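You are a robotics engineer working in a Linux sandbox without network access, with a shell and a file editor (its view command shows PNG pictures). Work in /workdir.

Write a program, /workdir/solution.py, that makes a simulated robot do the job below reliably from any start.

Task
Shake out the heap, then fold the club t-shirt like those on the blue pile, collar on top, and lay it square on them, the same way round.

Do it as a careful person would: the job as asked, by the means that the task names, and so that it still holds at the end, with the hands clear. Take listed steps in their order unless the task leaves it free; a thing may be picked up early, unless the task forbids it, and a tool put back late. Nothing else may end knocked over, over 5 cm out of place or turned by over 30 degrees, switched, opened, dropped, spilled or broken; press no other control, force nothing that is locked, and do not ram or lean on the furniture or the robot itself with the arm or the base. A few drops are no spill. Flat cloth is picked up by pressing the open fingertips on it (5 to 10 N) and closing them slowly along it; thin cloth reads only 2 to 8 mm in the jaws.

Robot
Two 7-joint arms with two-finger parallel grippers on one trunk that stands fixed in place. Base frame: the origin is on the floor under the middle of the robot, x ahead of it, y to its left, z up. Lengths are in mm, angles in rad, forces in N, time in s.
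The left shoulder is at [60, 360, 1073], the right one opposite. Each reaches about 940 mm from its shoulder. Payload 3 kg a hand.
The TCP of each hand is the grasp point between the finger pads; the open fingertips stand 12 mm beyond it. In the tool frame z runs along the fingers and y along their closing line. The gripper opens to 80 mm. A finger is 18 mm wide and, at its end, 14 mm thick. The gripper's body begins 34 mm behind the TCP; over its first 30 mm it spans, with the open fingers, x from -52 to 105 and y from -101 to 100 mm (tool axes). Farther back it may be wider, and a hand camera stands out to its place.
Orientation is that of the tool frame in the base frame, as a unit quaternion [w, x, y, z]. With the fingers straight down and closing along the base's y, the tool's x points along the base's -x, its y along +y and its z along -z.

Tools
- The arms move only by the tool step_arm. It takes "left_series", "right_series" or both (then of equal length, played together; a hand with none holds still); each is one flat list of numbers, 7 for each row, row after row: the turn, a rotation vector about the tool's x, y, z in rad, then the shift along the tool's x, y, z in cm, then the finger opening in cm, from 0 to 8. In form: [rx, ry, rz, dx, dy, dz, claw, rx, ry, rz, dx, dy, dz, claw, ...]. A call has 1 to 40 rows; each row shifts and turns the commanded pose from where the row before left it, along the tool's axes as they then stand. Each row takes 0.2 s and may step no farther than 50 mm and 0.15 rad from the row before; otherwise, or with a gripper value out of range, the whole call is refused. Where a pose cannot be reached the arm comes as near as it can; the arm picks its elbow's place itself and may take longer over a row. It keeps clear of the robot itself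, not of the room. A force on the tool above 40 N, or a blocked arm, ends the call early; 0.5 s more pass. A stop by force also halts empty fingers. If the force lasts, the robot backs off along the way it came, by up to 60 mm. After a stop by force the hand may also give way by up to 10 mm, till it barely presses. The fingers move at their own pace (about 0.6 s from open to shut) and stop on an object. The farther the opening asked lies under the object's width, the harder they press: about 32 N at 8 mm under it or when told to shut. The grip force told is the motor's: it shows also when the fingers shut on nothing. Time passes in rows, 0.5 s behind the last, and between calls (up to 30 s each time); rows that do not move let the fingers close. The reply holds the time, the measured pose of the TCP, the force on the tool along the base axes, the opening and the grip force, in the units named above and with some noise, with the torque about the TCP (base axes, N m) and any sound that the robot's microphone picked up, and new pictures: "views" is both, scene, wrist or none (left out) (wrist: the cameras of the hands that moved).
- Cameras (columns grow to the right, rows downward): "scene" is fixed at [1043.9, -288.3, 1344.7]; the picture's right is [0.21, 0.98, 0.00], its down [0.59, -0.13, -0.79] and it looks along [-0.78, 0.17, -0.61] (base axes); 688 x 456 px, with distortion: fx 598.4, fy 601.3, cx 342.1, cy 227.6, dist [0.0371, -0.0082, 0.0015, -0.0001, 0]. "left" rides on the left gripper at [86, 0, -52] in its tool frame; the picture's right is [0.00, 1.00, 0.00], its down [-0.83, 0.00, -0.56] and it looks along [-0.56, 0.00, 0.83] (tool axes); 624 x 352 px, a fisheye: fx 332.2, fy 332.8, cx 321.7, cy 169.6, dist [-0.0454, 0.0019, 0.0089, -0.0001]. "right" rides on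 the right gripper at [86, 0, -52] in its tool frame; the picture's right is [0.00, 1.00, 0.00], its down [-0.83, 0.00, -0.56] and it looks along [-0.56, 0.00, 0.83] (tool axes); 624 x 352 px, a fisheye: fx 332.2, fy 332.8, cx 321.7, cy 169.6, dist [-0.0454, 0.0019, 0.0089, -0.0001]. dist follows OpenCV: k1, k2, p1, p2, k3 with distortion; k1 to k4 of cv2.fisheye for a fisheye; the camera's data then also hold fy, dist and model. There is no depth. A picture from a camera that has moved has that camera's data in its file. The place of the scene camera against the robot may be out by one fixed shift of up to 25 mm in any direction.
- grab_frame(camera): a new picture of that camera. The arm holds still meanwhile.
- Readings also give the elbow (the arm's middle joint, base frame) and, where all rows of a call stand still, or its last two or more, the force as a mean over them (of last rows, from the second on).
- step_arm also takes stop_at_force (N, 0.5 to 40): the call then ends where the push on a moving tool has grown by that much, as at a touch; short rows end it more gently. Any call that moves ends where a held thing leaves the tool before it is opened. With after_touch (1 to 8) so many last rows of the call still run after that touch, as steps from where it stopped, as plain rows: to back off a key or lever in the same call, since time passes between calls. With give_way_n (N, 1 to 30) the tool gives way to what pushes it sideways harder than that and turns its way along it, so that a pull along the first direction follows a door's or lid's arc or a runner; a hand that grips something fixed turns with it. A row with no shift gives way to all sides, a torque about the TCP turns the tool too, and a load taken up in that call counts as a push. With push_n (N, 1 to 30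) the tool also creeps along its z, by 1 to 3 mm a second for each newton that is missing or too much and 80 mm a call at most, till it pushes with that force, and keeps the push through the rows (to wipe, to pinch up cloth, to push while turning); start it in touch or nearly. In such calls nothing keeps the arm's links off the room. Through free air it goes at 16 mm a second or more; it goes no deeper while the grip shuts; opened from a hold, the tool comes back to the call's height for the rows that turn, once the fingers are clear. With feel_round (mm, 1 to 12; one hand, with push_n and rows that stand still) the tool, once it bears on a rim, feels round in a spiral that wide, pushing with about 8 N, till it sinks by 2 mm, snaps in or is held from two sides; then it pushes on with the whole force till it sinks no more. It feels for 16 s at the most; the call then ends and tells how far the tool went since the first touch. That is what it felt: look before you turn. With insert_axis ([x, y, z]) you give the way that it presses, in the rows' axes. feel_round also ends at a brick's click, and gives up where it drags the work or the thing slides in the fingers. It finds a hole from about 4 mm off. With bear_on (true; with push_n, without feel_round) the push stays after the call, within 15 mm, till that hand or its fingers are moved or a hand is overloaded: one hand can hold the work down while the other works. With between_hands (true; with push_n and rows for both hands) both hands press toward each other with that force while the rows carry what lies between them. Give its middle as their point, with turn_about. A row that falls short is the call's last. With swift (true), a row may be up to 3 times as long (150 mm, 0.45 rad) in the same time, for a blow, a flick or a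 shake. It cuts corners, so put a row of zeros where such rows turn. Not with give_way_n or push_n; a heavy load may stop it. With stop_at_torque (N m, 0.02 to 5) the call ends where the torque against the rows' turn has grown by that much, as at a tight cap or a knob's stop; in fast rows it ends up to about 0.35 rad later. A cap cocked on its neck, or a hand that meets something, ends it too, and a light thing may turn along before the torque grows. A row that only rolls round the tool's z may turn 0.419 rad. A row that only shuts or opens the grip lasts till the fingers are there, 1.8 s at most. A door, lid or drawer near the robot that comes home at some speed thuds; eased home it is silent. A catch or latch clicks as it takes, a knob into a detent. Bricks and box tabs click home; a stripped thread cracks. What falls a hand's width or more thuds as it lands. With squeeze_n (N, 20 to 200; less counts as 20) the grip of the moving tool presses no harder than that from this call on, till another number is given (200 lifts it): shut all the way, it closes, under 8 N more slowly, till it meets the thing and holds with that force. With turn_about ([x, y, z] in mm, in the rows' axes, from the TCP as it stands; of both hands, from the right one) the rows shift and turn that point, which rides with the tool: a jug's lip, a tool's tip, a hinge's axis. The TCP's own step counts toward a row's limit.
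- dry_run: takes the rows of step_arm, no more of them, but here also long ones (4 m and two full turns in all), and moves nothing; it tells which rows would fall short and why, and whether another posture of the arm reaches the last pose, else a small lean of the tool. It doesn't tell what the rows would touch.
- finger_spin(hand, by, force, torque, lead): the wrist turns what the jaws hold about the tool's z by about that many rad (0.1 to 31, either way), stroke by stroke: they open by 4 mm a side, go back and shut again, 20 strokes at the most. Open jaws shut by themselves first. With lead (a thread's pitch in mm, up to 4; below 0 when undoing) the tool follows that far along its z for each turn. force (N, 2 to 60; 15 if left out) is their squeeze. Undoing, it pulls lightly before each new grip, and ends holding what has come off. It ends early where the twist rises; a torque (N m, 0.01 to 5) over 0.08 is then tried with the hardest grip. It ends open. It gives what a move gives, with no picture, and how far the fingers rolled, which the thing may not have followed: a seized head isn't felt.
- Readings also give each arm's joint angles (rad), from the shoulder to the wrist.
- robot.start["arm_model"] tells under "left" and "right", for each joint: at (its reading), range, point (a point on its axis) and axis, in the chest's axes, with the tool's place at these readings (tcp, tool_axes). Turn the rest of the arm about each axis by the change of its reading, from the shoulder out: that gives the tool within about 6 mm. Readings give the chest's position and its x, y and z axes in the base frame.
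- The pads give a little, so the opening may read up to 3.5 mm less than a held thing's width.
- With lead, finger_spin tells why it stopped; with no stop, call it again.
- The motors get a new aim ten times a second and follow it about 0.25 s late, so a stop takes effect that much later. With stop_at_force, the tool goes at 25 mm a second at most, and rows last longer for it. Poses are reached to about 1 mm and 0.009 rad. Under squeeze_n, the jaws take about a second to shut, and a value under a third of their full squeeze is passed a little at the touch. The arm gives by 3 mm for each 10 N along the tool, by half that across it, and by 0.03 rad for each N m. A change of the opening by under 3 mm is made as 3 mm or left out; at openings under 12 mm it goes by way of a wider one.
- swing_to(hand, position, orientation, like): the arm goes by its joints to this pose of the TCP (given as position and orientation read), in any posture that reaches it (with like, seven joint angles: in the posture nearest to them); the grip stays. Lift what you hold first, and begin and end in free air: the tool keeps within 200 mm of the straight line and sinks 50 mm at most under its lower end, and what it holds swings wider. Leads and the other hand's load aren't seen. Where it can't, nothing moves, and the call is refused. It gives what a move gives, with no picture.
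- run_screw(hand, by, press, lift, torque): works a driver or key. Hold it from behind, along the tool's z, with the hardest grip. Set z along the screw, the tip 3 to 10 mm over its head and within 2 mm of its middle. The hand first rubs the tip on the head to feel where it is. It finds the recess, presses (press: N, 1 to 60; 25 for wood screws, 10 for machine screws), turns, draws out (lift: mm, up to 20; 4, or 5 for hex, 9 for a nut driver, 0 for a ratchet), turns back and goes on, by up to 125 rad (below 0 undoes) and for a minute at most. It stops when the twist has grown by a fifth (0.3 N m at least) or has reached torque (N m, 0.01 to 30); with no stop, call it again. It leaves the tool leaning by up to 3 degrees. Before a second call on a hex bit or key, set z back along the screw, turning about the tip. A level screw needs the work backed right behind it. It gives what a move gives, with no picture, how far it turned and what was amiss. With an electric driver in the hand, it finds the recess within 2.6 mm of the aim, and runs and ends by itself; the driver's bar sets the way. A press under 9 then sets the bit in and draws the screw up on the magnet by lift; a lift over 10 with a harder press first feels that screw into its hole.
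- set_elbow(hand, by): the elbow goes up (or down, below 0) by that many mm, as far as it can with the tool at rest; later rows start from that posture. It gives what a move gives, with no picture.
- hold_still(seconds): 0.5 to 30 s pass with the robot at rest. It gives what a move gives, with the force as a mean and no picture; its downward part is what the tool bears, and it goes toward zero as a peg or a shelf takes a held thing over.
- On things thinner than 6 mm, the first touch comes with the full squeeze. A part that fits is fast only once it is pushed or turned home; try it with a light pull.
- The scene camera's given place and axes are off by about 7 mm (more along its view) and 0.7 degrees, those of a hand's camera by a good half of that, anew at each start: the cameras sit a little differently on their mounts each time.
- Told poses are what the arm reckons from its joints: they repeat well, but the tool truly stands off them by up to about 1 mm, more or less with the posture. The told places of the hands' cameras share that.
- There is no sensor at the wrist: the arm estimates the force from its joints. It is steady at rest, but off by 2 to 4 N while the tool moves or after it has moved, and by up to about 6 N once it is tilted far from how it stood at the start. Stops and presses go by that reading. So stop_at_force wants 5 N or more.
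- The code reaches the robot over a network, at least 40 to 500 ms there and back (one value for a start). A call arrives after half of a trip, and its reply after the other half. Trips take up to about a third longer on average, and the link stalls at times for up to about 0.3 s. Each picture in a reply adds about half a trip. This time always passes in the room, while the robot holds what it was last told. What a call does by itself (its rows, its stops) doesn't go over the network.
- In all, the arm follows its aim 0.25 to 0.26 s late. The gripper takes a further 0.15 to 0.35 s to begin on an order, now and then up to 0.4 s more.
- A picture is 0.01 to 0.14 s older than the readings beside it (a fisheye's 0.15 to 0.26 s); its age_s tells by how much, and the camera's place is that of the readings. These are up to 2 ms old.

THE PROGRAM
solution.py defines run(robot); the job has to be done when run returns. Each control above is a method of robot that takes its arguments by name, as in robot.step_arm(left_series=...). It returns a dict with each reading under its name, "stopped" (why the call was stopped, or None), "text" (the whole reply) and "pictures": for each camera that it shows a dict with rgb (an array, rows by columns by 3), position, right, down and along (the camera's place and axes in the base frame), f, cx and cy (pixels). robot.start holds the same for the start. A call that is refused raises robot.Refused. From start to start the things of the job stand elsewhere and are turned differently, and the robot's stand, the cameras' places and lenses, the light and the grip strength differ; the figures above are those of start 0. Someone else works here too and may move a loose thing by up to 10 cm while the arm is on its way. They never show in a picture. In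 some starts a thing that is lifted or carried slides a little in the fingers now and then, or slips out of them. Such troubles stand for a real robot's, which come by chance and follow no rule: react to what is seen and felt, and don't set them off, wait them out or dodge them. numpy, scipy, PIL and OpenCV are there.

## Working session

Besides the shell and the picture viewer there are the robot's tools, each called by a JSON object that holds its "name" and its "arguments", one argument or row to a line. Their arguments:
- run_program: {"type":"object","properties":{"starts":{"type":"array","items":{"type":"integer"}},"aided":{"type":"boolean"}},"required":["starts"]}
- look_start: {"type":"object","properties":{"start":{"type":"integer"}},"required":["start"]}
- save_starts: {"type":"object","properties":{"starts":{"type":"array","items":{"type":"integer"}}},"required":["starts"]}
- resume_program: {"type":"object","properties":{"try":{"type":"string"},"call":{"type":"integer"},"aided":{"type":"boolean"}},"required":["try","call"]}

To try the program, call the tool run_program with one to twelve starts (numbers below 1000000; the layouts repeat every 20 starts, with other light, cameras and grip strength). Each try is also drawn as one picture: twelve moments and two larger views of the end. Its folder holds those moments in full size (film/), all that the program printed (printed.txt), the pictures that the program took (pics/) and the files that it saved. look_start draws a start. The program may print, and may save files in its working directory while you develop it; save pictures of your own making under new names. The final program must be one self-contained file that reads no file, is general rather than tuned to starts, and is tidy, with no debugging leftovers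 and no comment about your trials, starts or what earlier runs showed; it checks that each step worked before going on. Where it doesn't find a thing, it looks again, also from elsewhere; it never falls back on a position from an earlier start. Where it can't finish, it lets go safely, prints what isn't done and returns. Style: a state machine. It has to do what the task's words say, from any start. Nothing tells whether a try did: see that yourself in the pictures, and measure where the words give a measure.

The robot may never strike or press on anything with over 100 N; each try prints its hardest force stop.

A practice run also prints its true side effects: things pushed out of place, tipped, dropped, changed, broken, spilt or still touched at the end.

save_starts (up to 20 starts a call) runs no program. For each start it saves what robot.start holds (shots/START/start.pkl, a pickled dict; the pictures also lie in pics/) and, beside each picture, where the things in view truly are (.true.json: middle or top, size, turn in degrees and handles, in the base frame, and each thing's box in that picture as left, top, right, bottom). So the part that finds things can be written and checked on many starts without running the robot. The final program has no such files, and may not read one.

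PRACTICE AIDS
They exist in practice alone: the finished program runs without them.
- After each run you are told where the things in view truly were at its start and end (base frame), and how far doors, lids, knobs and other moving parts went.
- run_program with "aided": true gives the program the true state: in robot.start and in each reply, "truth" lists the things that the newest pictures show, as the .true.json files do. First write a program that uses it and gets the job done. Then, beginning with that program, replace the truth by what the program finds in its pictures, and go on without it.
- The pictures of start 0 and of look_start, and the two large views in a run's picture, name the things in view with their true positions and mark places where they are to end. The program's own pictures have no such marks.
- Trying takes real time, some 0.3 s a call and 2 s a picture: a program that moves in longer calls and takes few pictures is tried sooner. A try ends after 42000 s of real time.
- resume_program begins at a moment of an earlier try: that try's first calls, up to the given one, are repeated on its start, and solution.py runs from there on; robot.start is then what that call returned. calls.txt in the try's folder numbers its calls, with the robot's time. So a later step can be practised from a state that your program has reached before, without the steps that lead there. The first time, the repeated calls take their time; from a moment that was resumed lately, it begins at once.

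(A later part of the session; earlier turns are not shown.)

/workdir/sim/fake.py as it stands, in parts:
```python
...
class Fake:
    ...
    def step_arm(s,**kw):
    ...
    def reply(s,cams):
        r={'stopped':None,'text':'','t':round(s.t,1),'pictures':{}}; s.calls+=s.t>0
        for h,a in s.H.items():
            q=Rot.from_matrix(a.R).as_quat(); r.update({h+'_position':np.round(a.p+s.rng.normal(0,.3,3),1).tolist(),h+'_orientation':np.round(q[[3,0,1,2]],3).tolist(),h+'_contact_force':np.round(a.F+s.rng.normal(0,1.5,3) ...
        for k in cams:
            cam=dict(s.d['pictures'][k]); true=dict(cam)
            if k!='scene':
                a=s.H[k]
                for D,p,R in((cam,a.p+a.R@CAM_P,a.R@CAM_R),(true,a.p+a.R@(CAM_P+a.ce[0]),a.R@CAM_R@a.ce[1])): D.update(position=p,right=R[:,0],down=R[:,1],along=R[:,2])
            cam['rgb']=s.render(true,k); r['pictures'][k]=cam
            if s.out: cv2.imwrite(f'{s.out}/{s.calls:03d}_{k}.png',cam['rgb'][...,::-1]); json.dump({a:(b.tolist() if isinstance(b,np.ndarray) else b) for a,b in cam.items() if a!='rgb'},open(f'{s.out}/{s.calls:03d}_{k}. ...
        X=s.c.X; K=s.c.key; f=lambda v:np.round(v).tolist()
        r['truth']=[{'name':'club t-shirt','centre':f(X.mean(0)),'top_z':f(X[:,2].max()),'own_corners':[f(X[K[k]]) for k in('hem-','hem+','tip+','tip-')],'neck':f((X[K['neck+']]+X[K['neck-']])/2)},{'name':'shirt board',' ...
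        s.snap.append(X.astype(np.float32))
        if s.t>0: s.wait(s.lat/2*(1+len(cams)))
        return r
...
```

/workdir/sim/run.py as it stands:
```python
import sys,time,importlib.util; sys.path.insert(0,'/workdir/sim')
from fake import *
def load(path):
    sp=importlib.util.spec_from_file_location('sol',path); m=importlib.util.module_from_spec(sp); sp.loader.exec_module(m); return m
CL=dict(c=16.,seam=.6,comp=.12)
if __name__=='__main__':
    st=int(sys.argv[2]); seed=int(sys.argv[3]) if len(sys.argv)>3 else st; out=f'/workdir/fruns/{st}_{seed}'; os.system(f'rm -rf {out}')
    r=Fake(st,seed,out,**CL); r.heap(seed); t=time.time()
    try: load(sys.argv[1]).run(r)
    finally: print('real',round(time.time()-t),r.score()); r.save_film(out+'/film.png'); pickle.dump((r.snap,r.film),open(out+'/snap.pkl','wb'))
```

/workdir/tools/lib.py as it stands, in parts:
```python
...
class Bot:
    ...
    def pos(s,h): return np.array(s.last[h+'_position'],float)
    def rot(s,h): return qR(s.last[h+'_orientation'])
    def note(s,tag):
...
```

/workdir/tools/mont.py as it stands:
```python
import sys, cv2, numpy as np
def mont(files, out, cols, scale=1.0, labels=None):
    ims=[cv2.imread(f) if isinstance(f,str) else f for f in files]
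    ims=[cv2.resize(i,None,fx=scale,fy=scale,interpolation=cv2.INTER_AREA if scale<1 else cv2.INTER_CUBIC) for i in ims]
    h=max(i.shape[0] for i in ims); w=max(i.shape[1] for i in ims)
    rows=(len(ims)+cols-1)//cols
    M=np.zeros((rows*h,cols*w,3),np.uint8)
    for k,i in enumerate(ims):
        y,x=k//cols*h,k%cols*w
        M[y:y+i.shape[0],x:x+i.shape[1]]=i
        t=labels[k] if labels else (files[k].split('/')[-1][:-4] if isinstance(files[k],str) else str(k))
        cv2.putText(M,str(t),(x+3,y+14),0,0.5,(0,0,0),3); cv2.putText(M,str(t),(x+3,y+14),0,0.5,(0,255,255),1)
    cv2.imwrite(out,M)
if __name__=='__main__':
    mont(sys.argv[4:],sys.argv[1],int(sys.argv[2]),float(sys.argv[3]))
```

```bash
cd /workdir; sed -n 14,105p sim/fake.py
```

```text
    return T
def boxmesh(c,R,hf,step=25):
    V=[];T=[];n0=0
    for a in range(3):
        b,d=(a+1)%3,(a+2)%3; nb,nd=int(2*hf[b]/step)+2,int(2*hf[d]/step)+2
        for sg in(-1,1):
            G=np.zeros((nb,nd,3)); G[...,a]=sg*hf[a]; G[...,b]=np.linspace(-hf[b],hf[b],nb)[:,None]; G[...,d]=np.linspace(-hf[d],hf[d],nd)
            I=np.arange(nb*nd).reshape(nb,nd)+n0; n0+=nb*nd; V.append(G.reshape(-1,3))
            T+=[np.c_[I[:-1,:-1].ravel(),I[1:,:-1].ravel(),I[1:,1:].ravel()],np.c_[I[:-1,:-1].ravel(),I[1:,1:].ravel(),I[:-1,1:].ravel()]]
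    return np.concatenate(V)@R.T+c,np.concatenate(T)
class Hand: pass
class Refused(Exception): pass
class Fake:
    Refused=Refused
    def __init__(s,start=0,seed=0,out=None,cloth=None,slip=0.,**kw):
        s.rng=np.random.default_rng(seed*100+start); s.c=cloth or Cloth(**kw); s.out=out; s.t=0.; s.calls=0; s.film=[]; s.warn=collections.OrderedDict(); s.slip=slip; s.awake_t=0; s.snap=[]
        d=s.d=pickle.load(open(f'/workdir/shots/{start%20}/start.pkl','rb')); s.tex=texture(s.c.pat); s.rays={}; s.calm=0; s.lat=s.rng.uniform(.05,.5); s.slide={}
        B=[t for c in('left','scene') for t in json.load(open(f'/workdir/shots/{start%20}/pics/000_{c}.true.json'))['things'] if t['name']=='folded club t-shirt' and t['centre'][2]>780][0]
        s.board=np.array([B['centre'][0]-2.5,B['centre'][1]+.5,np.radians(B['yaw']+89)]); s.home=s.board.copy(); s.H={}; s.gain=s.rng.uniform(.75,1.2)*s.rng.uniform(.93,1.07,3)
        for h in HANDS:
            a=s.H[h]=Hand(); a.q=np.array(d[h+'_joint angles']); a.p,a.R=np.array(d[h+'_position']),np.diag([-1.,1,-1]); a.cmd=(a.p.copy(),a.R.copy()); a.aim=a.cmd
            a.hist=collections.deque([(a.p,a.R)]*31,31); a.gap=a.gcmd=80.; a.gh=collections.deque([80.]*42,42); a.held=None; a.F=np.zeros(3); a.press=0; a.bias=np.zeros(3); a.stack=0
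            a.ce=(s.rng.normal(0,2.2,3),Rot.from_rotvec(s.rng.normal(0,.004,3)).as_matrix())
        if out: os.makedirs(out,exist_ok=True)
    def heap(s,seed,at=(630,-210)):
        c=s.c; f=f'/workdir/sim/heaps/{len(c.UV)}_{seed}.npy'; r=np.random.default_rng(seed); c.set_boxes([TABLE]); A=c.A
        if not os.path.exists(f):
            c.flat(np.array([800,100]),r.uniform(0,360),r.random()<.6); g=np.linalg.norm(c.UV-c.UV[r.integers(len(c.UV))]*[.7,.7]-[0,70],axis=1)<14; A.W[g]=0
            for i in range(200): A.KV[g,:3]=[0,0,.35*(i<130)]; c.block()
            while c.X[g,2].min()>860: A.KV[g,:3]=[.1*np.cos(i/15),.1*np.sin(i/15),-.3]; i+=1; c.block()
            A.W[:]=1
            for i in range(130): c.block()
            os.makedirs(os.path.dirname(f),exist_ok=True); np.save(f,c.X)
        X=np.load(f); m=np.r_[X[:,:2].mean(0),0]; c.set((X-m)@Rz(s.rng.uniform(0,6.28)).T+np.r_[at,0]); s.begin()
    def begin(s): s.start=s.reply(('scene','left','right')); s.start['arm_model']=s.d['arm_model']
    def pile_boxes(s):
        R=Rz(s.board[2]); c=s.board[:2]
        return [(np.r_[c,747.5],R,np.array([150,130,7.5])),(np.r_[c,775],R,np.array([120,102,20.]))]
    def hand_boxes(s,a):
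        g=a.gap/2+7
        return [(a.p+a.R@c,a.R,np.array(hf,float)) for c,hf in(([0,g,-11],[9,7,23]),([0,-g,-11],[9,7,23]),([0,0,-67],[30,100,33]),([68,0,-58],[36,22,22]),([0,0,-190],[45,45,90]))]
    def support(s,P):
        l=(P[:,:2]-s.board[:2])@Rz(s.board[2])[:2,:2]; z=np.where((P[:,0]>430)&(P[:,0]<1200)&(P[:,1]>-520)&(P[:,1]<730),740.,0)
        z=np.where((np.abs(l)<[144,124]).all(1),755,z); return np.where((np.abs(l)<[120,102]).all(1),795,z)
    def say(s,k,v=''):
        if k not in s.warn: s.warn[k]=f't={s.t:.1f} {v}'; print('   !!',k,s.warn[k])
    def tick(s):
        c=s.c; A=c.A; X=c.X; B=[TABLE,FLOOR]; near=False; b0=s.board.copy()
        for h,a in s.H.items():
            a.hist.append(a.aim); a.gh.append(a.gcmd); old=s.hand_boxes(a); Hs=list(a.hist)[:21:4]
            p=np.mean([x[0] for x in Hs],0); U,_,Vt=np.linalg.svd(sum(x[1] for x in Hs)); R=U@Vt; g=a.gap/2+7; a.F=np.zeros(3); a.press=0
            if p[2]<900:
                tips=p+np.array([[x,y,12] for y in(g,-g) for x in(-9,9)])@R.T; sup=s.support(tips); mid=tips.reshape(2,2,3).mean(1)
                for k in range(2):
                    if a.held is None: a.stack=min(20,1.2*np.sum((np.linalg.norm(X[:,:2]-mid[k,:2],axis=1)<22)&(X[:,2]<mid[k,2]+30))/6.)
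                    sup[2*k:2*k+2]+=a.stack if a.held is None else 1
                pen=(sup-tips[:,2]).max(); a.press=pen
                if pen>0: p=p+[0,0,pen]; a.F[2]=pen/.3
                if pen>12: s.say('pressed hard '+h,pen)
                body=p+np.array([[x,y,-34] for x in(-52,30) for y in(-100,0,100)]+[[105,-25,-34],[105,25,-34],[112,0,-70]])@R.T
                if (s.support(body)>body[:,2]).any(): s.say('hand body hits '+h,np.round(p))
                for t in tips:
                    if t[2]<754:
                        Rb=Rz(s.board[2])[:2,:2]; l=(t[:2]-s.board[:2])@Rb; q=np.array([150,130])-np.abs(l)
                        if q.min()>0:
                            k=np.argmin(q); n=-np.sign(l[k])*Rb[:,k]; r=t[:2]-s.board[:2]; d=n*q[k]; key=(h,round(float((t-p)@R[:,1])),round(float((t-p)@R[:,0])))
                            if key in s.slide and s.slide[key][0]>s.t-.02: tg=Rb[:,1-k]; d=d+tg*np.clip(l[1-k]-s.slide[key][1][1-k],-.6*q[k],.6*q[k])
                            J=np.array([-r[1],r[0]]); f=np.linalg.solve(np.eye(2)+np.outer(J,J)/110**2,d); s.board+=np.r_[f,J@f/110**2]
                            s.slide[key]=(s.t,(t[:2]-s.board[:2])@Rz(s.board[2])[:2,:2])
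            a.p,a.R=p,R; g0=a.gap; want=a.gh[0]; L=(X-p)@R
            if want<g0-.01 and a.held is None and a.gcmd<12 and g0>14:
                flat=a.press>-4 and p[2]<900; S=(np.abs(L[:,0])<12)&(np.abs(L[:,1])<g0/2+(11 if flat else 1))&(L[:,2]>-34)&(L[:,2]<(40 if flat else 13))&(A.W>0)
                if S.any(): a.held=np.where(S)[0]; a.L0=L[S]; a.g0=g0; a.flat=flat; A.W[S]=0; a.gmin=float(np.clip(S.sum()/(g0+20)*13,2,25)); a.grip=a.L0; a.opening=False
            floor=a.gmin if a.held is not None else 0; a.gap=max(g0+np.clip(want-g0,-1.6,1.6),floor)
            if a.held is not None:
                if a.gap>g0+.01 and a.gap>a.gmin+5 or s.slip and a.gap<=floor and s.rng.random()<s.slip*BL:
                    if a.gap<=g0: print('   (slipped)',h,s.t)
                    A.W[a.held]=1; a.held=None; a.free_t=s.t
                else:
                    T=a.L0.copy(); k=min(1,(a.gap+5)/(a.g0+5)); f=a.g0/2+2; y=np.abs(T[:,1])
                    if a.flat:
                        k=max(k,.25); ridge=np.maximum(f-y,0)*np.sqrt(1-k*k); T[:,1]=np.sign(T[:,1])*(np.minimum(y,f)*k+np.maximum(y-f,0)); T[:,2]-=ridge
                    else: T[:,1]*=max(k,.3)
                    A.KV[a.held,:3]=(p+T@R.T-X[a.held])/12
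                    m=np.isin(c.E,a.held); k=m[:,0]!=m[:,1]; e=c.E[k]; sg=np.where(m[k,0],1,-1)[:,None]; d=(X[e[:,1]]-X[e[:,0]])*sg; l=np.linalg.norm(d,axis=1)
                    a.F+=((np.maximum(l-c.EL[k],0)/l)[:,None]*d).sum(0)*.15; near=True
            if ((np.abs(L[:,0])<120)&(np.abs(L[:,1])<120)&(L[:,2]<40)).any():
                near=True
                for k,(o,n) in enumerate(zip(old,s.hand_boxes(a))):
                    if k>=2 or a.held is None and (p[2]>=900 or a.press<-25): B.append((o[0],n[1],n[2]+2,n[0]-o[0],.5))
        mv=np.r_[s.board[:2]-b0[:2],0]; B+=[(c0-mv,R,hf+1.1,mv,.7) for c0,R,hf in s.pile_boxes()]
        s.calm=0 if near or np.abs(mv).max()>0 and (np.linalg.norm(X[:,:2]-s.board[:2],axis=1)<200).any() else s.calm+1
```

View /workdir/start0/pics/000_scene.png

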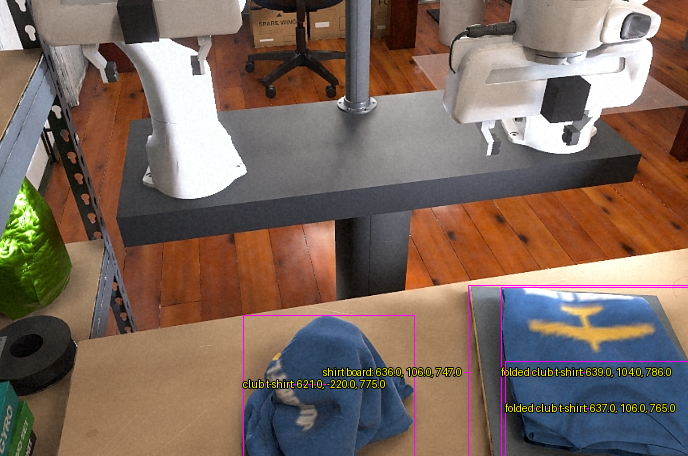

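View /workdir/runs/004_start0/film.png

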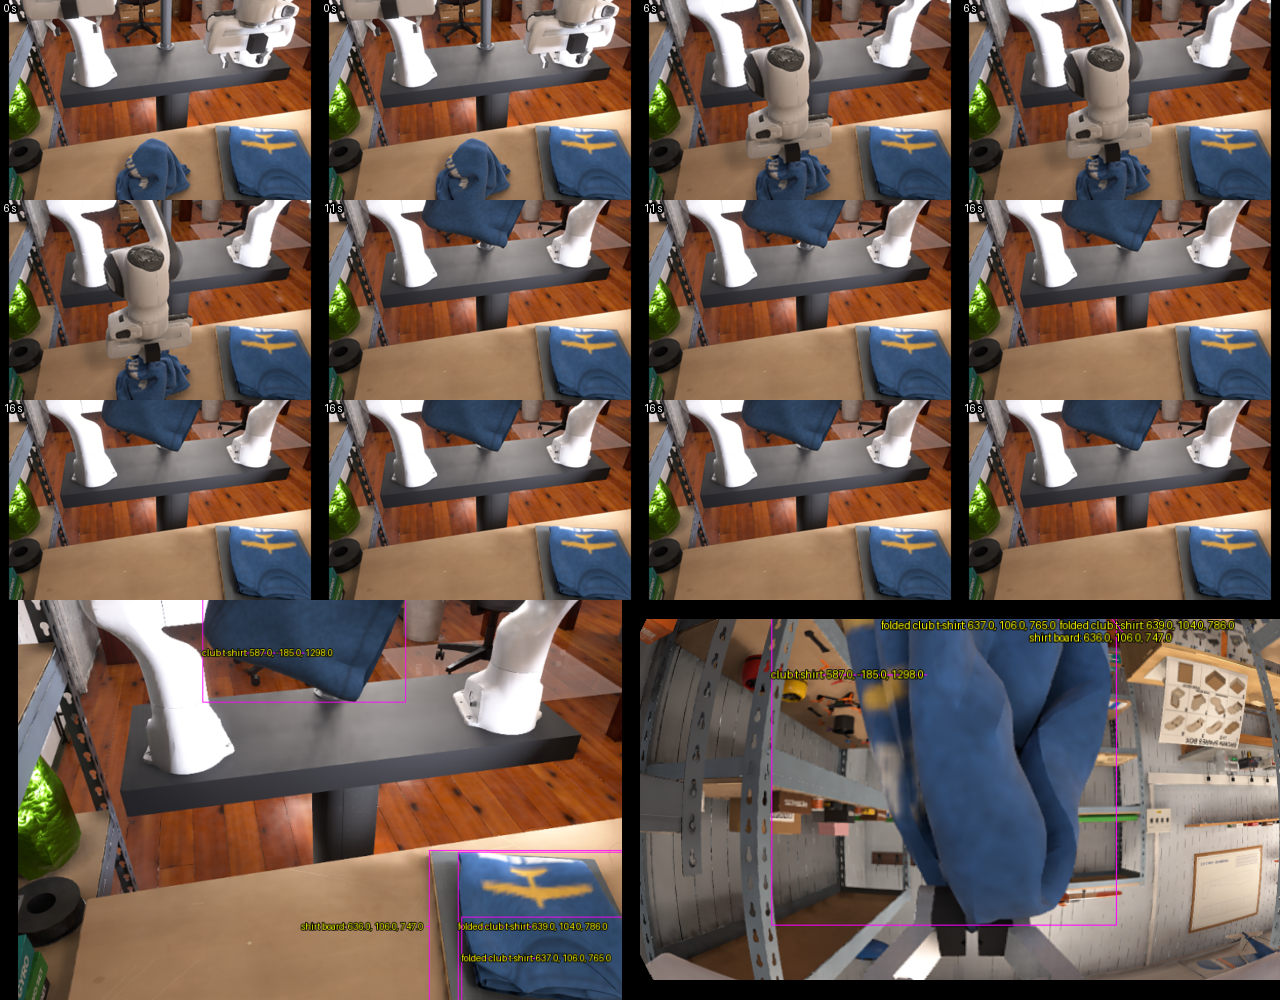

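```bash
cd /workdir; ls runs/004_start*/pics runs/003_start3/pics | grep -v json | tr '\n' ' '; for i in 0 1 2 3; do echo; grep -v "^     " runs/004_start$i/printed.txt | cut -c1-400 | tail -8; done; python3 tools/mont.py view/a.png 3 0.7 $(ls runs/004_start[0-3]/pics/*left.png | tail -12)
```

```text
runs/003_start3/pics: 000_left.png 000_right.png 000_scene.png 001_left.png 001_right.png 002_right.png 006_left.png 006_right.png 006_scene.png  runs/004_start0/pics: 000_left.png 000_right.png 000_scene.png 004_left.png 004_right.png 004_scene.png 005_right.png 005_scene.png  runs/004_start1/pics: 000_left.png 000_right.png 000_scene.png 001_left.png 001_right.png 004_left.png 004_right.png 004_scene.png 005_right.png 005_scene.png  runs/004_start2/pics: 000_left.png 000_right.png 000_scene.png 001_left.png 001_right.png 004_left.png 004_right.png 004_scene.png 005_right.png 005_scene.png  runs/004_start3/pics: 000_left.png 000_right.png 000_scene.png 001_left.png 001_right.png 004_left.png 004_right.png 004_scene.png 005_right.png 005_scene.png 
start 0 wall 1798550656.658624
[above] t=2.7 real=59 stop=None
[shut] t=6.0 real=388 stop=None
[up] t=11.4 real=788 stop=None
    truth {'name': 'club t-shirt', 'centre': [594.0, -185.0, 1302.0], 'corners': [[614.0, -288.0, 1194.0], [651.0, -260.0, 1188.0], [642.0, -105.0, 1309.0], [501.0, -161.0, 1260.0]], 'top_z': 1458.0, 'own_corners': [[634.0, -140.0, 1222.0], [620.0, -206.0, 1306.0], [535.0, -168.0, 1163.0], [668.0, -174.0, 1162.0]], 'lies_open': 0.11, 'neck': [548.0, -227.0, 1185.0]}
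[shaken] t=15.6 real=1085 stop=None
    truth {'name': 'club t-shirt', 'centre': [588.0, -185.0, 1299.0], 'corners': [[588.0, -288.0, 1187.0], [659.0, -200.0, 1168.0], [646.0, -109.0, 1305.0], [495.0, -164.0, 1259.0]], 'top_z': 1456.0, 'own_corners': [[627.0, -143.0, 1213.0], [607.0, -208.0, 1299.0], [526.0, -170.0, 1159.0], [659.0, -183.0, 1148.0]], 'lies_open': 0.11, 'neck': [547.0, -218.0, 1184.0]}
wall 1798551741.8110285

right_finger_gap: 7.8
right_grip_force: 19.2
right_jo
[up] t=10.8 real=914 stop=None
    truth {'name': 'club t-shirt', 'centre': [604.0, -177.0, 1332.0], 'corners': [[564.0, -251.0, 1226.0], [699.0, -175.0, 1240.0], [645.0, -79.0, 1292.0], [532.0, -158.0, 1257.0]], 'top_z': 1472.0, 'own_corners': [[583.0, -136.0, 1345.0], [548.0, -228.0, 1188.0], [647.0, -194.0, 1155.0], [545.0, -149.0, 1250.0]], 'lies_open': 0.12, 'neck': [638.0, -154.0, 1242.0]}
[shaken] t=14.7 real=1195 stop=None
    truth {'name': 'club t-shirt', 'centre': [597.0, -181.0, 1331.0], 'corners': [[595.0, -263.0, 1247.0], [684.0, -174.0, 1235.0], [598.0, -80.0, 1289.0], [525.0, -239.0, 1199.0]], 'top_z': 1474.0, 'own_corners': [[573.0, -139.0, 1346.0], [532.0, -230.0, 1188.0], [627.0, -197.0, 1147.0], [543.0, -156.0, 1245.0]], 'lies_open': 0.12, 'neck': [627.0, -162.0, 1242.0]}
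wall 1798551851.2178957

right_wrist_torque: [-0.27, -0.12, -0.06]
right_finger_gap: 7.7
right_grip_force: 
[up] t=18.4 real=1430 stop=None
    truth {'name': 'club t-shirt', 'centre': [591.0, -187.0, 1203.0], 'corners': [[610.0, -274.0, 990.0], [681.0, -143.0, 1043.0], [582.0, -117.0, 1282.0], [510.0, -205.0, 1206.0]], 'top_z': 1450.0, 'own_corners': [[637.0, -257.0, 987.0], [588.0, -157.0, 1010.0], [638.0, -127.0, 1245.0], [541.0, -217.0, 1151.0]], 'lies_open': 0.11, 'neck': [570.0, -154.0, 1366.0]}
[shaken] t=22.5 real=1614 stop=None
    truth {'name': 'club t-shirt', 'centre': [583.0, -184.0, 1202.0], 'corners': [[597.0, -258.0, 997.0], [665.0, -207.0, 1043.0], [582.0, -119.0, 1277.0], [503.0, -168.0, 1236.0]], 'top_z': 1455.0, 'own_corners': [[629.0, -239.0, 983.0], [601.0, -166.0, 1011.0], [631.0, -158.0, 1244.0], [541.0, -212.0, 1151.0]], 'lies_open': 0.09, 'neck': [558.0, -154.0, 1366.0]}
wall 1798552270.4591916

right_finger_gap: 4.6
right_grip_force: 32.6
right_jo
[up] t=13.2 real=989 stop=None
    truth {'name': 'club t-shirt', 'centre': [546.0, -173.0, 1273.0], 'corners': [[586.0, -258.0, 1287.0], [580.0, -95.0, 1312.0], [538.0, -92.0, 1281.0], [448.0, -233.0, 1134.0]], 'top_z': 1450.0, 'own_corners': [[625.0, -226.0, 1282.0], [555.0, -189.0, 1307.0], [615.0, -188.0, 1421.0], [463.0, -206.0, 1036.0]], 'lies_open': 0.1, 'neck': [529.0, -211.0, 1170.0]}
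[shaken] t=17.0 real=1295 stop=None
    truth {'name': 'club t-shirt', 'centre': [547.0, -178.0, 1273.0], 'corners': [[593.0, -257.0, 1290.0], [625.0, -211.0, 1283.0], [552.0, -96.0, 1271.0], [456.0, -237.0, 1127.0]], 'top_z': 1453.0, 'own_corners': [[623.0, -212.0, 1273.0], [555.0, -197.0, 1309.0], [613.0, -189.0, 1425.0], [469.0, -213.0, 1026.0]], 'lies_open': 0.1, 'neck': [527.0, -221.0, 1171.0]}
wall 1798551951.6873443
```

View /workdir/view/a.png

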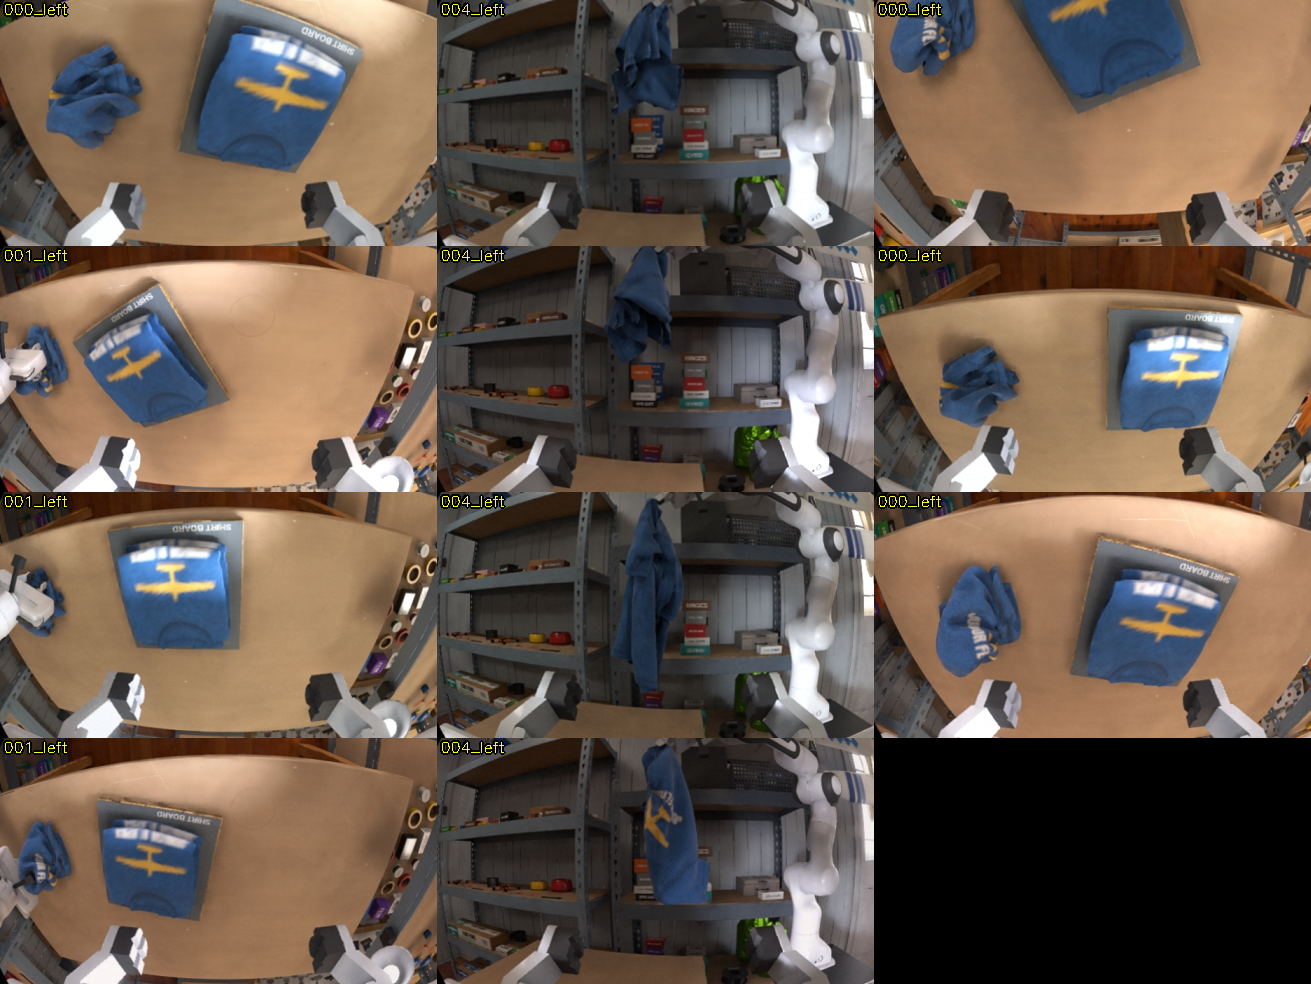

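```bash
cd /workdir
cat > solution.py <<'E'
import time
import cv2
import numpy as np
from scipy.spatial.transform import Rotation

HANDS = ('left', 'right')
SIDE = {'left': 1, 'right': -1}
OTHER = {'left': 'right', 'right': 'left'}
SHOULDER = {h: np.array([60., 360. * SIDE[h], 1073.]) for h in HANDS}
DOWN = np.diag([-1., 1., -1.])
TABLE = 740.
GX, GY = np.meshgrid(np.arange(300, 1100, 2.), np.arange(-540, 740, 2.), indexing='ij')


def V(*a): return np.array(a, float)
def unit(v): return np.asarray(v, float) / (np.linalg.norm(v) + 1e-9)
def turn(axis, deg): return Rotation.from_rotvec(np.asarray(axis, float) * np.radians(deg)).as_matrix()
def Rz(deg): return turn([0, 0, 1], deg)
def rotvec(R): return Rotation.from_matrix(R).as_rotvec()
def heading(v): return np.degrees(np.arctan2(v[1], v[0]))
def at(p, z): return V(p[0], p[1], z)
def ori(yaw=0, pitch=0): return Rz(yaw) @ turn([0, -1, 0], pitch) @ DOWN


def reach(h, p, R):
    d = p - 207 * R[:, 2] - SHOULDER[h]
    a = d @ R[:, 2]
    return np.hypot(a, np.linalg.norm(d - a * R[:, 2]) - 88)


def lean(h, p, yaw, limit=680):
    axis = np.cross(unit((p - SHOULDER[h]) * [1, 1, 0]), [0, 0, 1])
    R0 = ori(yaw)
    for deg in range(0, 111, 2):
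        R = turn(axis, deg) @ R0
        if reach(h, p, R) < limit:
            break
    return R


def project(cam, P):
    d = P - np.asarray(cam['position'])
    x, y, z = (d @ np.asarray(cam[k]) for k in ('right', 'down', 'along'))
    r, k = np.hypot(x, y) + 1e-9, cam['dist']
    t = np.arctan2(r, z)
    s = t * (1 + t**2 * (k[0] + t**2 * (k[1] + t**2 * (k[2] + t**2 * k[3])))) / r
    return (np.where(t < 1.25, cam['f'] * x * s + cam['cx'], -1e4).astype(np.float32),
            np.where(t < 1.25, cam['fy'] * y * s + cam['cy'], -1e4).astype(np.float32))


def plan_view(cam, z):
    u, v = project(cam, np.stack([GX, GY, np.full_like(GX, z)], -1))
    rgb = cv2.remap(cv2.GaussianBlur(cam['rgb'], (0, 0), .7), u, v, cv2.INTER_LINEAR).astype(np.float32)
    du = np.abs(u - cam['cx'])
    seen = (u > 1) & (u < 622) & (v > 1) & (v < 350) & ~((v > 232) & (du > 85) & (du < 150 + (v - 232) * .9))
    return rgb, seen


def silhouette(cams, z=TABLE + 4):
    votes, views = 0, 0
    for cam in cams:
        rgb, seen = plan_view(cam, z)
        r, g, b = np.moveaxis(rgb, -1, 0)
        votes, views = votes + (seen & ((b - r) / (b + r + 12) > .1)), views + seen
    m = ((votes == views) & (views > 0) & (GX > 380) & (GY < 345) & (GY > -520)).astype(np.uint8)
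    m = cv2.morphologyEx(m, cv2.MORPH_OPEN, np.ones((3, 3)))
    c = max(cv2.findContours(m, cv2.RETR_EXTERNAL, cv2.CHAIN_APPROX_NONE)[0], key=cv2.contourArea)
    m = cv2.drawContours(np.zeros_like(m), [c], 0, 1, -1) > 0
    return np.c_[GX[m], GY[m]]


def tip(P, d, near=None):
    if near is not None:
        P = P[np.linalg.norm(P - near[:2], axis=1) < 80]
    s = P @ unit(d[:2])
    t = P[s > s.max() - 3].mean(0)
    return t, unit(P[np.linalg.norm(P - t, axis=1) < 45].mean(0) - t)


class Arms:
    def __init__(self, robot):
        self.robot, self.last = robot, robot.start
        self.cmd = {h: self.measured(h) for h in HANDS}
        self.yaw = {h: 0. for h in HANDS}
        self.gap = {h: 80. for h in HANDS}
        self.rows = {h: [] for h in HANDS}
        self.t0 = time.time()

    def measured(self, h):
        w, x, y, z = self.last[h + '_orientation']
        return V(*self.last[h + '_position']), Rotation.from_quat([x, y, z, w]).as_matrix()

    def pos(self, h): return self.cmd[h][0].copy()

    def to(self, h, p=None, yaw=None, gap=None, R=None, rows=1, step=49):
        p0, R0 = self.cmd[h]
        p = p0 if p is None else V(*p)
        y0, g0 = self.yaw[h], self.gap[h]
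        yaw, gap = y0 if yaw is None else yaw, g0 if gap is None else gap
        base = lambda u: lean(h, p0 + u * (p - p0), y0 + u * (yaw - y0))
        off0, off1 = rotvec(R0 @ base(0).T), np.zeros(3) if R is None else rotvec(R @ base(1).T)
        pose = lambda u: Rotation.from_rotvec(off0 + u * (off1 - off0)).as_matrix() @ base(u)
        us = np.linspace(0, 1, 7)
        Rs = Rotation.from_matrix([pose(u) for u in us])
        cost = np.maximum(np.linalg.norm(p - p0) / 6 / step, (Rs[:-1].inv() * Rs[1:]).magnitude() / (step / 50 * .147))
        total = np.r_[0, np.cumsum(cost + 1e-9)]
        n = max(rows, int(np.ceil(total[-1] - 1e-6)))
        for k in range(1, n + 1):
            u = np.interp(total[-1] * k / n, total, us)
            i = min(int(u * 6), 5)
            Rk = Rs[i] * Rotation.from_rotvec((Rs[i].inv() * Rs[i + 1]).as_rotvec() * (u * 6 - i))
            self.row(h, p0 + u * (p - p0), Rk.as_matrix(), g0 + (gap - g0) * k / n)
        self.yaw[h] = yaw

    def row(self, h, p, R, gap):
        p0, R0 = self.cmd[h]
        self.rows[h].append([*rotvec(R0.T @ R), *(R0.T @ (p - p0) / 10), gap / 10])
        self.cmd[h], self.gap[h] = (p, R), gap

    def wait(self, h, n):
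        for k in range(n):
            self.row(h, *self.cmd[h], self.gap[h])

    def level(self):
        n = max(len(r) for r in self.rows.values())
        for h in HANDS:
            self.wait(h, n - len(self.rows[h]))

    def together(self, goals, yaw=None, gap=None, step=49):
        """Moves several hands so that they start and arrive together."""
        self.level()
        saved = dict(self.cmd), dict(self.yaw), dict(self.gap)
        n0 = n = len(self.rows['left'])
        for again in range(2):
            self.cmd, self.yaw, self.gap = (dict(s) for s in saved)
            for h, p in goals.items():
                del self.rows[h][n0:]
                self.to(h, p, yaw and yaw[h], gap, rows=max(1, n - n0), step=step)
            n = max(len(r) for r in self.rows.values())

    def go(self, tag, views=None, **options):
        moved = [h for h in HANDS if self.rows[h]]
        self.level()
        rows, self.rows = self.rows, {h: [] for h in HANDS}
        n = len(rows['left'])
        for i in range(0, n, 40):
            series = {h + '_series': [float(x) for r in rows[h][i:i + 40] for x in r] for h in moved}
            if views and i + 40 >= n:
                series['views'] = views
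            self.last = self.robot.step_arm(**series, **options)
            if self.last['stopped']:
                break
        out = []
        for h in moved:
            p, R = self.measured(h)
            e, a = p - self.cmd[h][0], np.linalg.norm(rotvec(R.T @ self.cmd[h][1]))
            out.append(f"{h[0]}{np.round(p).astype(int).tolist()} e{np.linalg.norm(e):.0f}/{a:.2f} F{np.round(self.last[h + '_contact_force']).astype(int).tolist()} g{self.last[h + '_finger_gap']}".replace(', ', ','))
            if self.last['stopped'] or np.linalg.norm(e) > 8 or a > .06:
                self.cmd[h] = p, R
        print(f"{tag} n{n} t{self.last['t']} r{time.time() - self.t0:.0f}", *out, (self.last['stopped'] or '')[8:80])
        if views:
            for t in thing(self.last, 'club t-shirt'):
                print('   own', np.array(t['own_corners'], int).tolist(), np.array(t['neck'], int).tolist(), t.get('lies_open'))
        return not self.last['stopped']


def thing(L, n): return [t for t in L['truth'] if t['name'] == n]


class Job:
    def __init__(self, robot):
        self.robot, self.arms = robot, Arms(robot)

    def look(self, tag):
        a = self.arms
        for h in HANDS:
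            R = ori(0, 34)
            a.to(h, V(630, 165 * SIDE[h], 1280) - R @ V(86, 0, -52), 0, 80, R)
        a.go(tag, views='wrist')
        self.own = np.array(thing(a.last, 'club t-shirt')[0]['own_corners'])
        return silhouette([a.last['pictures'][h] for h in HANDS])

    def pinch(self, tips, inset=20, gap=44):
        a, spots = self.arms, {}
        for h, (t, axis) in tips.items():
            p = at(t + inset * axis, TABLE + 12)
            if reach(h, p, DOWN) < 680:
                middle = heading(p - SHOULDER[h]) - 25
                yaw = (heading(axis) - middle + 90) % 180 - 90 + middle
            else:
                yaw = heading(p - SHOULDER[h])
            R = lean(h, p, yaw)
            p[2] = TABLE - 12 * R[2, 2] + 9 * abs(R[2, 0])
            spots[h] = p, R
            a.to(h, p + [0, 0, 60], yaw, gap)
            a.to(h, p + [0, 0, 12], R=R)
        a.level()
        for h, (p, R) in spots.items():
            a.to(h, p + [0, 0, .5], R=R, rows=2)
        a.go('press', views='wrist')
        for h, (p, R) in spots.items():
            a.to(h, p + [0, 0, 0], gap=0, R=R, rows=4)
            a.to(h, p + [0, 0, .5], R=R, rows=3)
            a.to(h, p + [0, 0, 30], R=R, rows=2)
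        a.go('shut', views='wrist')

    def shake(self, hands, d=V(75, 0, -25)):
        a = self.arms
        for h in hands:
            p, R = a.cmd[h]
            for k in (-1, -1.3, -.3, .6, 0, -1, -1.3, -.6, 0):
                a.row(h, p + d * [k, k, abs(k)], R, 0)
        a.go('shake', swift=True)

    def release(self, hands):
        a = self.arms
        a.level()
        for h in hands:
            a.to(h, a.pos(h) + [0, 0, 1], gap=50)
            a.to(h, a.pos(h) + [0, 0, 3], rows=3)
            a.to(h, a.pos(h) + [0, 0, 90])

    def stretch(self, z, x=600):
        a = self.arms
        w = np.linalg.norm(a.pos('left') - a.pos('right')) / 2 - 15
        a.together({h: a.pos(h) + [0, 0, 120] for h in HANDS})
        a.together({h: V(x, w * SIDE[h], z) for h in HANDS}, {h: a.yaw[h] for h in HANDS})
        a.go('lift')
        a.together({h: V(x, 340 * SIDE[h], z) for h in HANDS}, step=20)
        a.go('taut', stop_at_force=6, views='both')
        return (a.pos('left')[1] - a.pos('right')[1]) / 2 - 8

    def run(self):
        a = self.arms
        B = thing(self.robot.start, 'shirt board')[0]
        c, ang = at(B['centre'], 0), B['yaw'] + 90
        def finger(back, z=757): a.to('left', c + Rz(ang) @ V(0, -139 - back, z), ang - 90, R=ori(ang - 90, -28))
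        finger(25, 900), finger(25)
        while c[1] < 490:
            ang += np.clip(-ang, -4.5, 4.5)
            c = c + Rz(ang) @ V(0, 30, 0)
            finger(5)
        finger(25), finger(25, 950)
        a.go('pushed')
        S = thing(self.robot.start, 'club t-shirt')[0]
        a.to('left', (560, 330, 1150), 0, R=ori(0, 34))
        a.to('right', at(S['centre'], S['top_z'] + 50), gap=50)
        a.go('over', views='wrist')
        print(thing(a.last, 'shirt board'))
        a.to('right', at(S['centre'], S['top_z'] - 35))
        a.to('right', at(S['centre'], S['top_z'] - 37), gap=0, rows=4)
        a.to('right', at(S['centre'], S['top_z'] - 36), rows=3)
        a.to('right', (640, 20, 1170))
        a.go('lifted')
        self.shake(['right'])
        a.to('right', (620, -20, 1060))
        a.to('right', (600, -330, 800))
        self.release(['right'])
        P = self.look('laid1')
        self.pinch({'left': tip(P, V(0, 1))})
        a.to('right', (480, -380, 1150))
        a.to('left', a.pos('left') + [0, 0, 150])
        a.to('left', (620, -30, 1400), -30)
        a.go('lifted')
        self.shake(['left'])
        a.to('left', (620, -150, 1300), step=40)
        a.to('left', (600, 290, 850))
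        a.to('left', (600, 320, 780))
        self.release(['left'])
        P = self.look('laid2')
        self.pinch({h: tip(P, V(0, SIDE[h])) for h in HANDS})
        for stage in range(3):
            w = self.stretch(1200 if stage == 0 else 1330)
            own = np.array(thing(a.last, 'club t-shirt')[0]['own_corners']) if thing(a.last, 'club t-shirt') else self.own
            held = {h: int(np.argmin(np.linalg.norm(own - a.pos(h), axis=1))) for h in HANDS}
            print('held', held, 'w', 2 * w)
            if max(held.values()) < 2:
                break
            hem = [h for h in HANDS if held[h] < 2]
            y0 = -SIDE[hem[0]] * (170 if w > 240 else 100) if hem else 0
            z = a.pos('left')[2]
            a.together({h: V(700, w * SIDE[h], z) for h in HANDS})
            a.go('out')
            self.shake(HANDS)
            a.together({h: V(830, y0 / 3 + w * SIDE[h], z - 90) for h in HANDS})
            a.together({h: V(500, y0 + w * SIDE[h], 800) for h in HANDS})
            a.together({h: V(480, y0 + w * SIDE[h], 775) for h in HANDS})
            ends = {h: a.pos(h) for h in HANDS}
            self.release(HANDS)
            P = self.look(f'laid{stage + 3}')
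            if hem and w > 240:
                h = hem[0]
                self.pinch({h: tip(P, V(-.5, SIDE[h]), ends[h]), OTHER[h]: tip(P, V(1, .5 * SIDE[h]))})
            else:
                mid = P.mean(0)
                T = [tip(P, unit(o[:2] - mid), o) for o in self.own[:2]]
                T.sort(key=lambda t: -t[0][1])
                self.pinch(dict(zip(HANDS, T)))
        else:
            return
        a.together({h: V(560, w * SIDE[h], 1330) for h in HANDS}, {h: 0 for h in HANDS})
        a.go('out')
        self.shake(HANDS)
        a.together({h: V(370, w * SIDE[h], 1280) for h in HANDS})
        a.together({h: V(400, w * SIDE[h], 900) for h in HANDS})
        a.together({h: V(500, w * SIDE[h], 790) for h in HANDS})
        a.together({h: V(870, w * SIDE[h], 775) for h in HANDS}, step=35)
        self.release(HANDS)
        self.look('flat')


def run(robot):
    Job(robot).run()
E
(python3 sim/run.py solution.py 18 1 > f1.txt 2>&1 & python3 sim/run.py solution.py 11 2 > f2.txt 2>&1; wait); cut -c1-200 f1.txt; tail -30 f2.txt | cut -c1-200
```

```text
pushed n28 t6.5 r5 l[638,329,950] e1/0.00 F[-1,-1,1] g80.0 
over n13 t10.1 r6 l[560,330,1151] e1/0.00 F[0,-1,2] g80.0 r[630,-210,879] e1/0.00 F[0,4,-4] g50.0 
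   own [[625, -334, 741], [599, -238, 741], [627, -170, 741], [640, -223, 770]] [657, -154, 779] None
[{'name': 'shirt board', 'centre': [642.0, 485.0, 747.0], 'yaw': -89.86870193599616}]
lifted n19 t15.4 r13 r[641,20,1169] e1/0.00 F[0,-2,0] g2.0 
shake n9 t18.2 r16 r[640,20,1170] e1/0.00 F[0,0,1] g2.0 
laid1 n28 t24.9 r23 l[730,165,1285] e1/0.00 F[2,-2,0] g80.0 r[731,-165,1285] e0/0.00 F[-2,0,0] g80.0 
   own [[613, -27, 741], [527, -10, 741], [726, -41, 741], [583, -208, 741]] [644, -322, 742] None
real 23 {'t': 26, 'awake': 14, 'lo': [-51.0, -731.0], 'hi': [-39.0, -521.0], 'z': [-54.0, -7.0], 'neck': [0.0, -807.0], 'board': [-4.0, 260.0, -13.0]}
Traceback (most recent call last):
  File "/workdir/sim/run.py", line 9, in <module>
    try: load(sys.argv[1]).run(r)
         ~~~~~~~~~~~~~~~~~~~~~^^^
  File "/workdir/solution.py", line 313, in run
    Job(robot).run()
    ~~~~~~~~~~~~~~^^
  File "/workdir/solution.py", line 259, in run
    P = self.look('laid1')
  File "/workdir/solution.py", line 181, in look
    return silhouette([a.last['pictures'][h] for h in HANDS])
  File "/workdir/solution.py", line 67, in silhouette
    c = max(cv2.findContours(m, cv2.RETR_EXTERNAL, cv2.CHAIN_APPROX_NONE)[0], key=cv2.contourArea)
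ValueError: max() iterable argument is empty
pushed n32 t7.2 r2 l[656,349,949] e1/0.00 F[-1,0,2] g80.0 
over n13 t10.5 r3 l[559,330,1149] e1/0.00 F[-1,-2,0] g80.0 r[630,-210,878] e0/0.00 F[0,1,2] g50.0 
   own [[505, -181, 741], [628, -165, 741], [690, -205, 741], [491, -203, 755]] [640, -230, 785] None
[{'name': 'shirt board', 'centre': [652.0, 505.0, 747.0], 'yaw': -89.8218624391252}]
lifted n19 t15.4 r10 r[641,20,1170] e1/0.00 F[0,0,-1] g4.1 
shake n9 t18.0 r13 r[641,20,1170] e1/0.00 F[0,0,0] g4.1 
laid1 n28 t24.5 r22 l[730,164,1284] e1/0.00 F[-1,1,-4] g80.0 r[730,-165,1286] e1/0.00 F[-1,0,3] g80.0 
   own [[515, -385, 743], [611, -248, 741], [701, -167, 741], [547, -249, 741]] [606, -226, 769] None
real 22 {'t': 25, 'awake': 13, 'lo': [-31.0, -793.0], 'hi': [-55.0, -704.0], 'z': [-54.0, 26.0], 'neck': [-48.0, -731.0], 'board': [-2.0, 291.0, 9.0]}
Traceback (most recent call last):
  File "/workdir/sim/run.py", line 9, in <module>
    try: load(sys.argv[1]).run(r)
         ~~~~~~~~~~~~~~~~~~~~~^^^
  File "/workdir/solution.py", line 313, in run
    Job(robot).run()
    ~~~~~~~~~~~~~~^^
  File "/workdir/solution.py", line 259, in run
    P = self.look('laid1')
  File "/workdir/solution.py", line 181, in look
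    return silhouette([a.last['pictures'][h] for h in HANDS])
  File "/workdir/solution.py", line 67, in silhouette
    c = max(cv2.findContours(m, cv2.RETR_EXTERNAL, cv2.CHAIN_APPROX_NONE)[0], key=cv2.contourArea)
ValueError: max() iterable argument is empty
```

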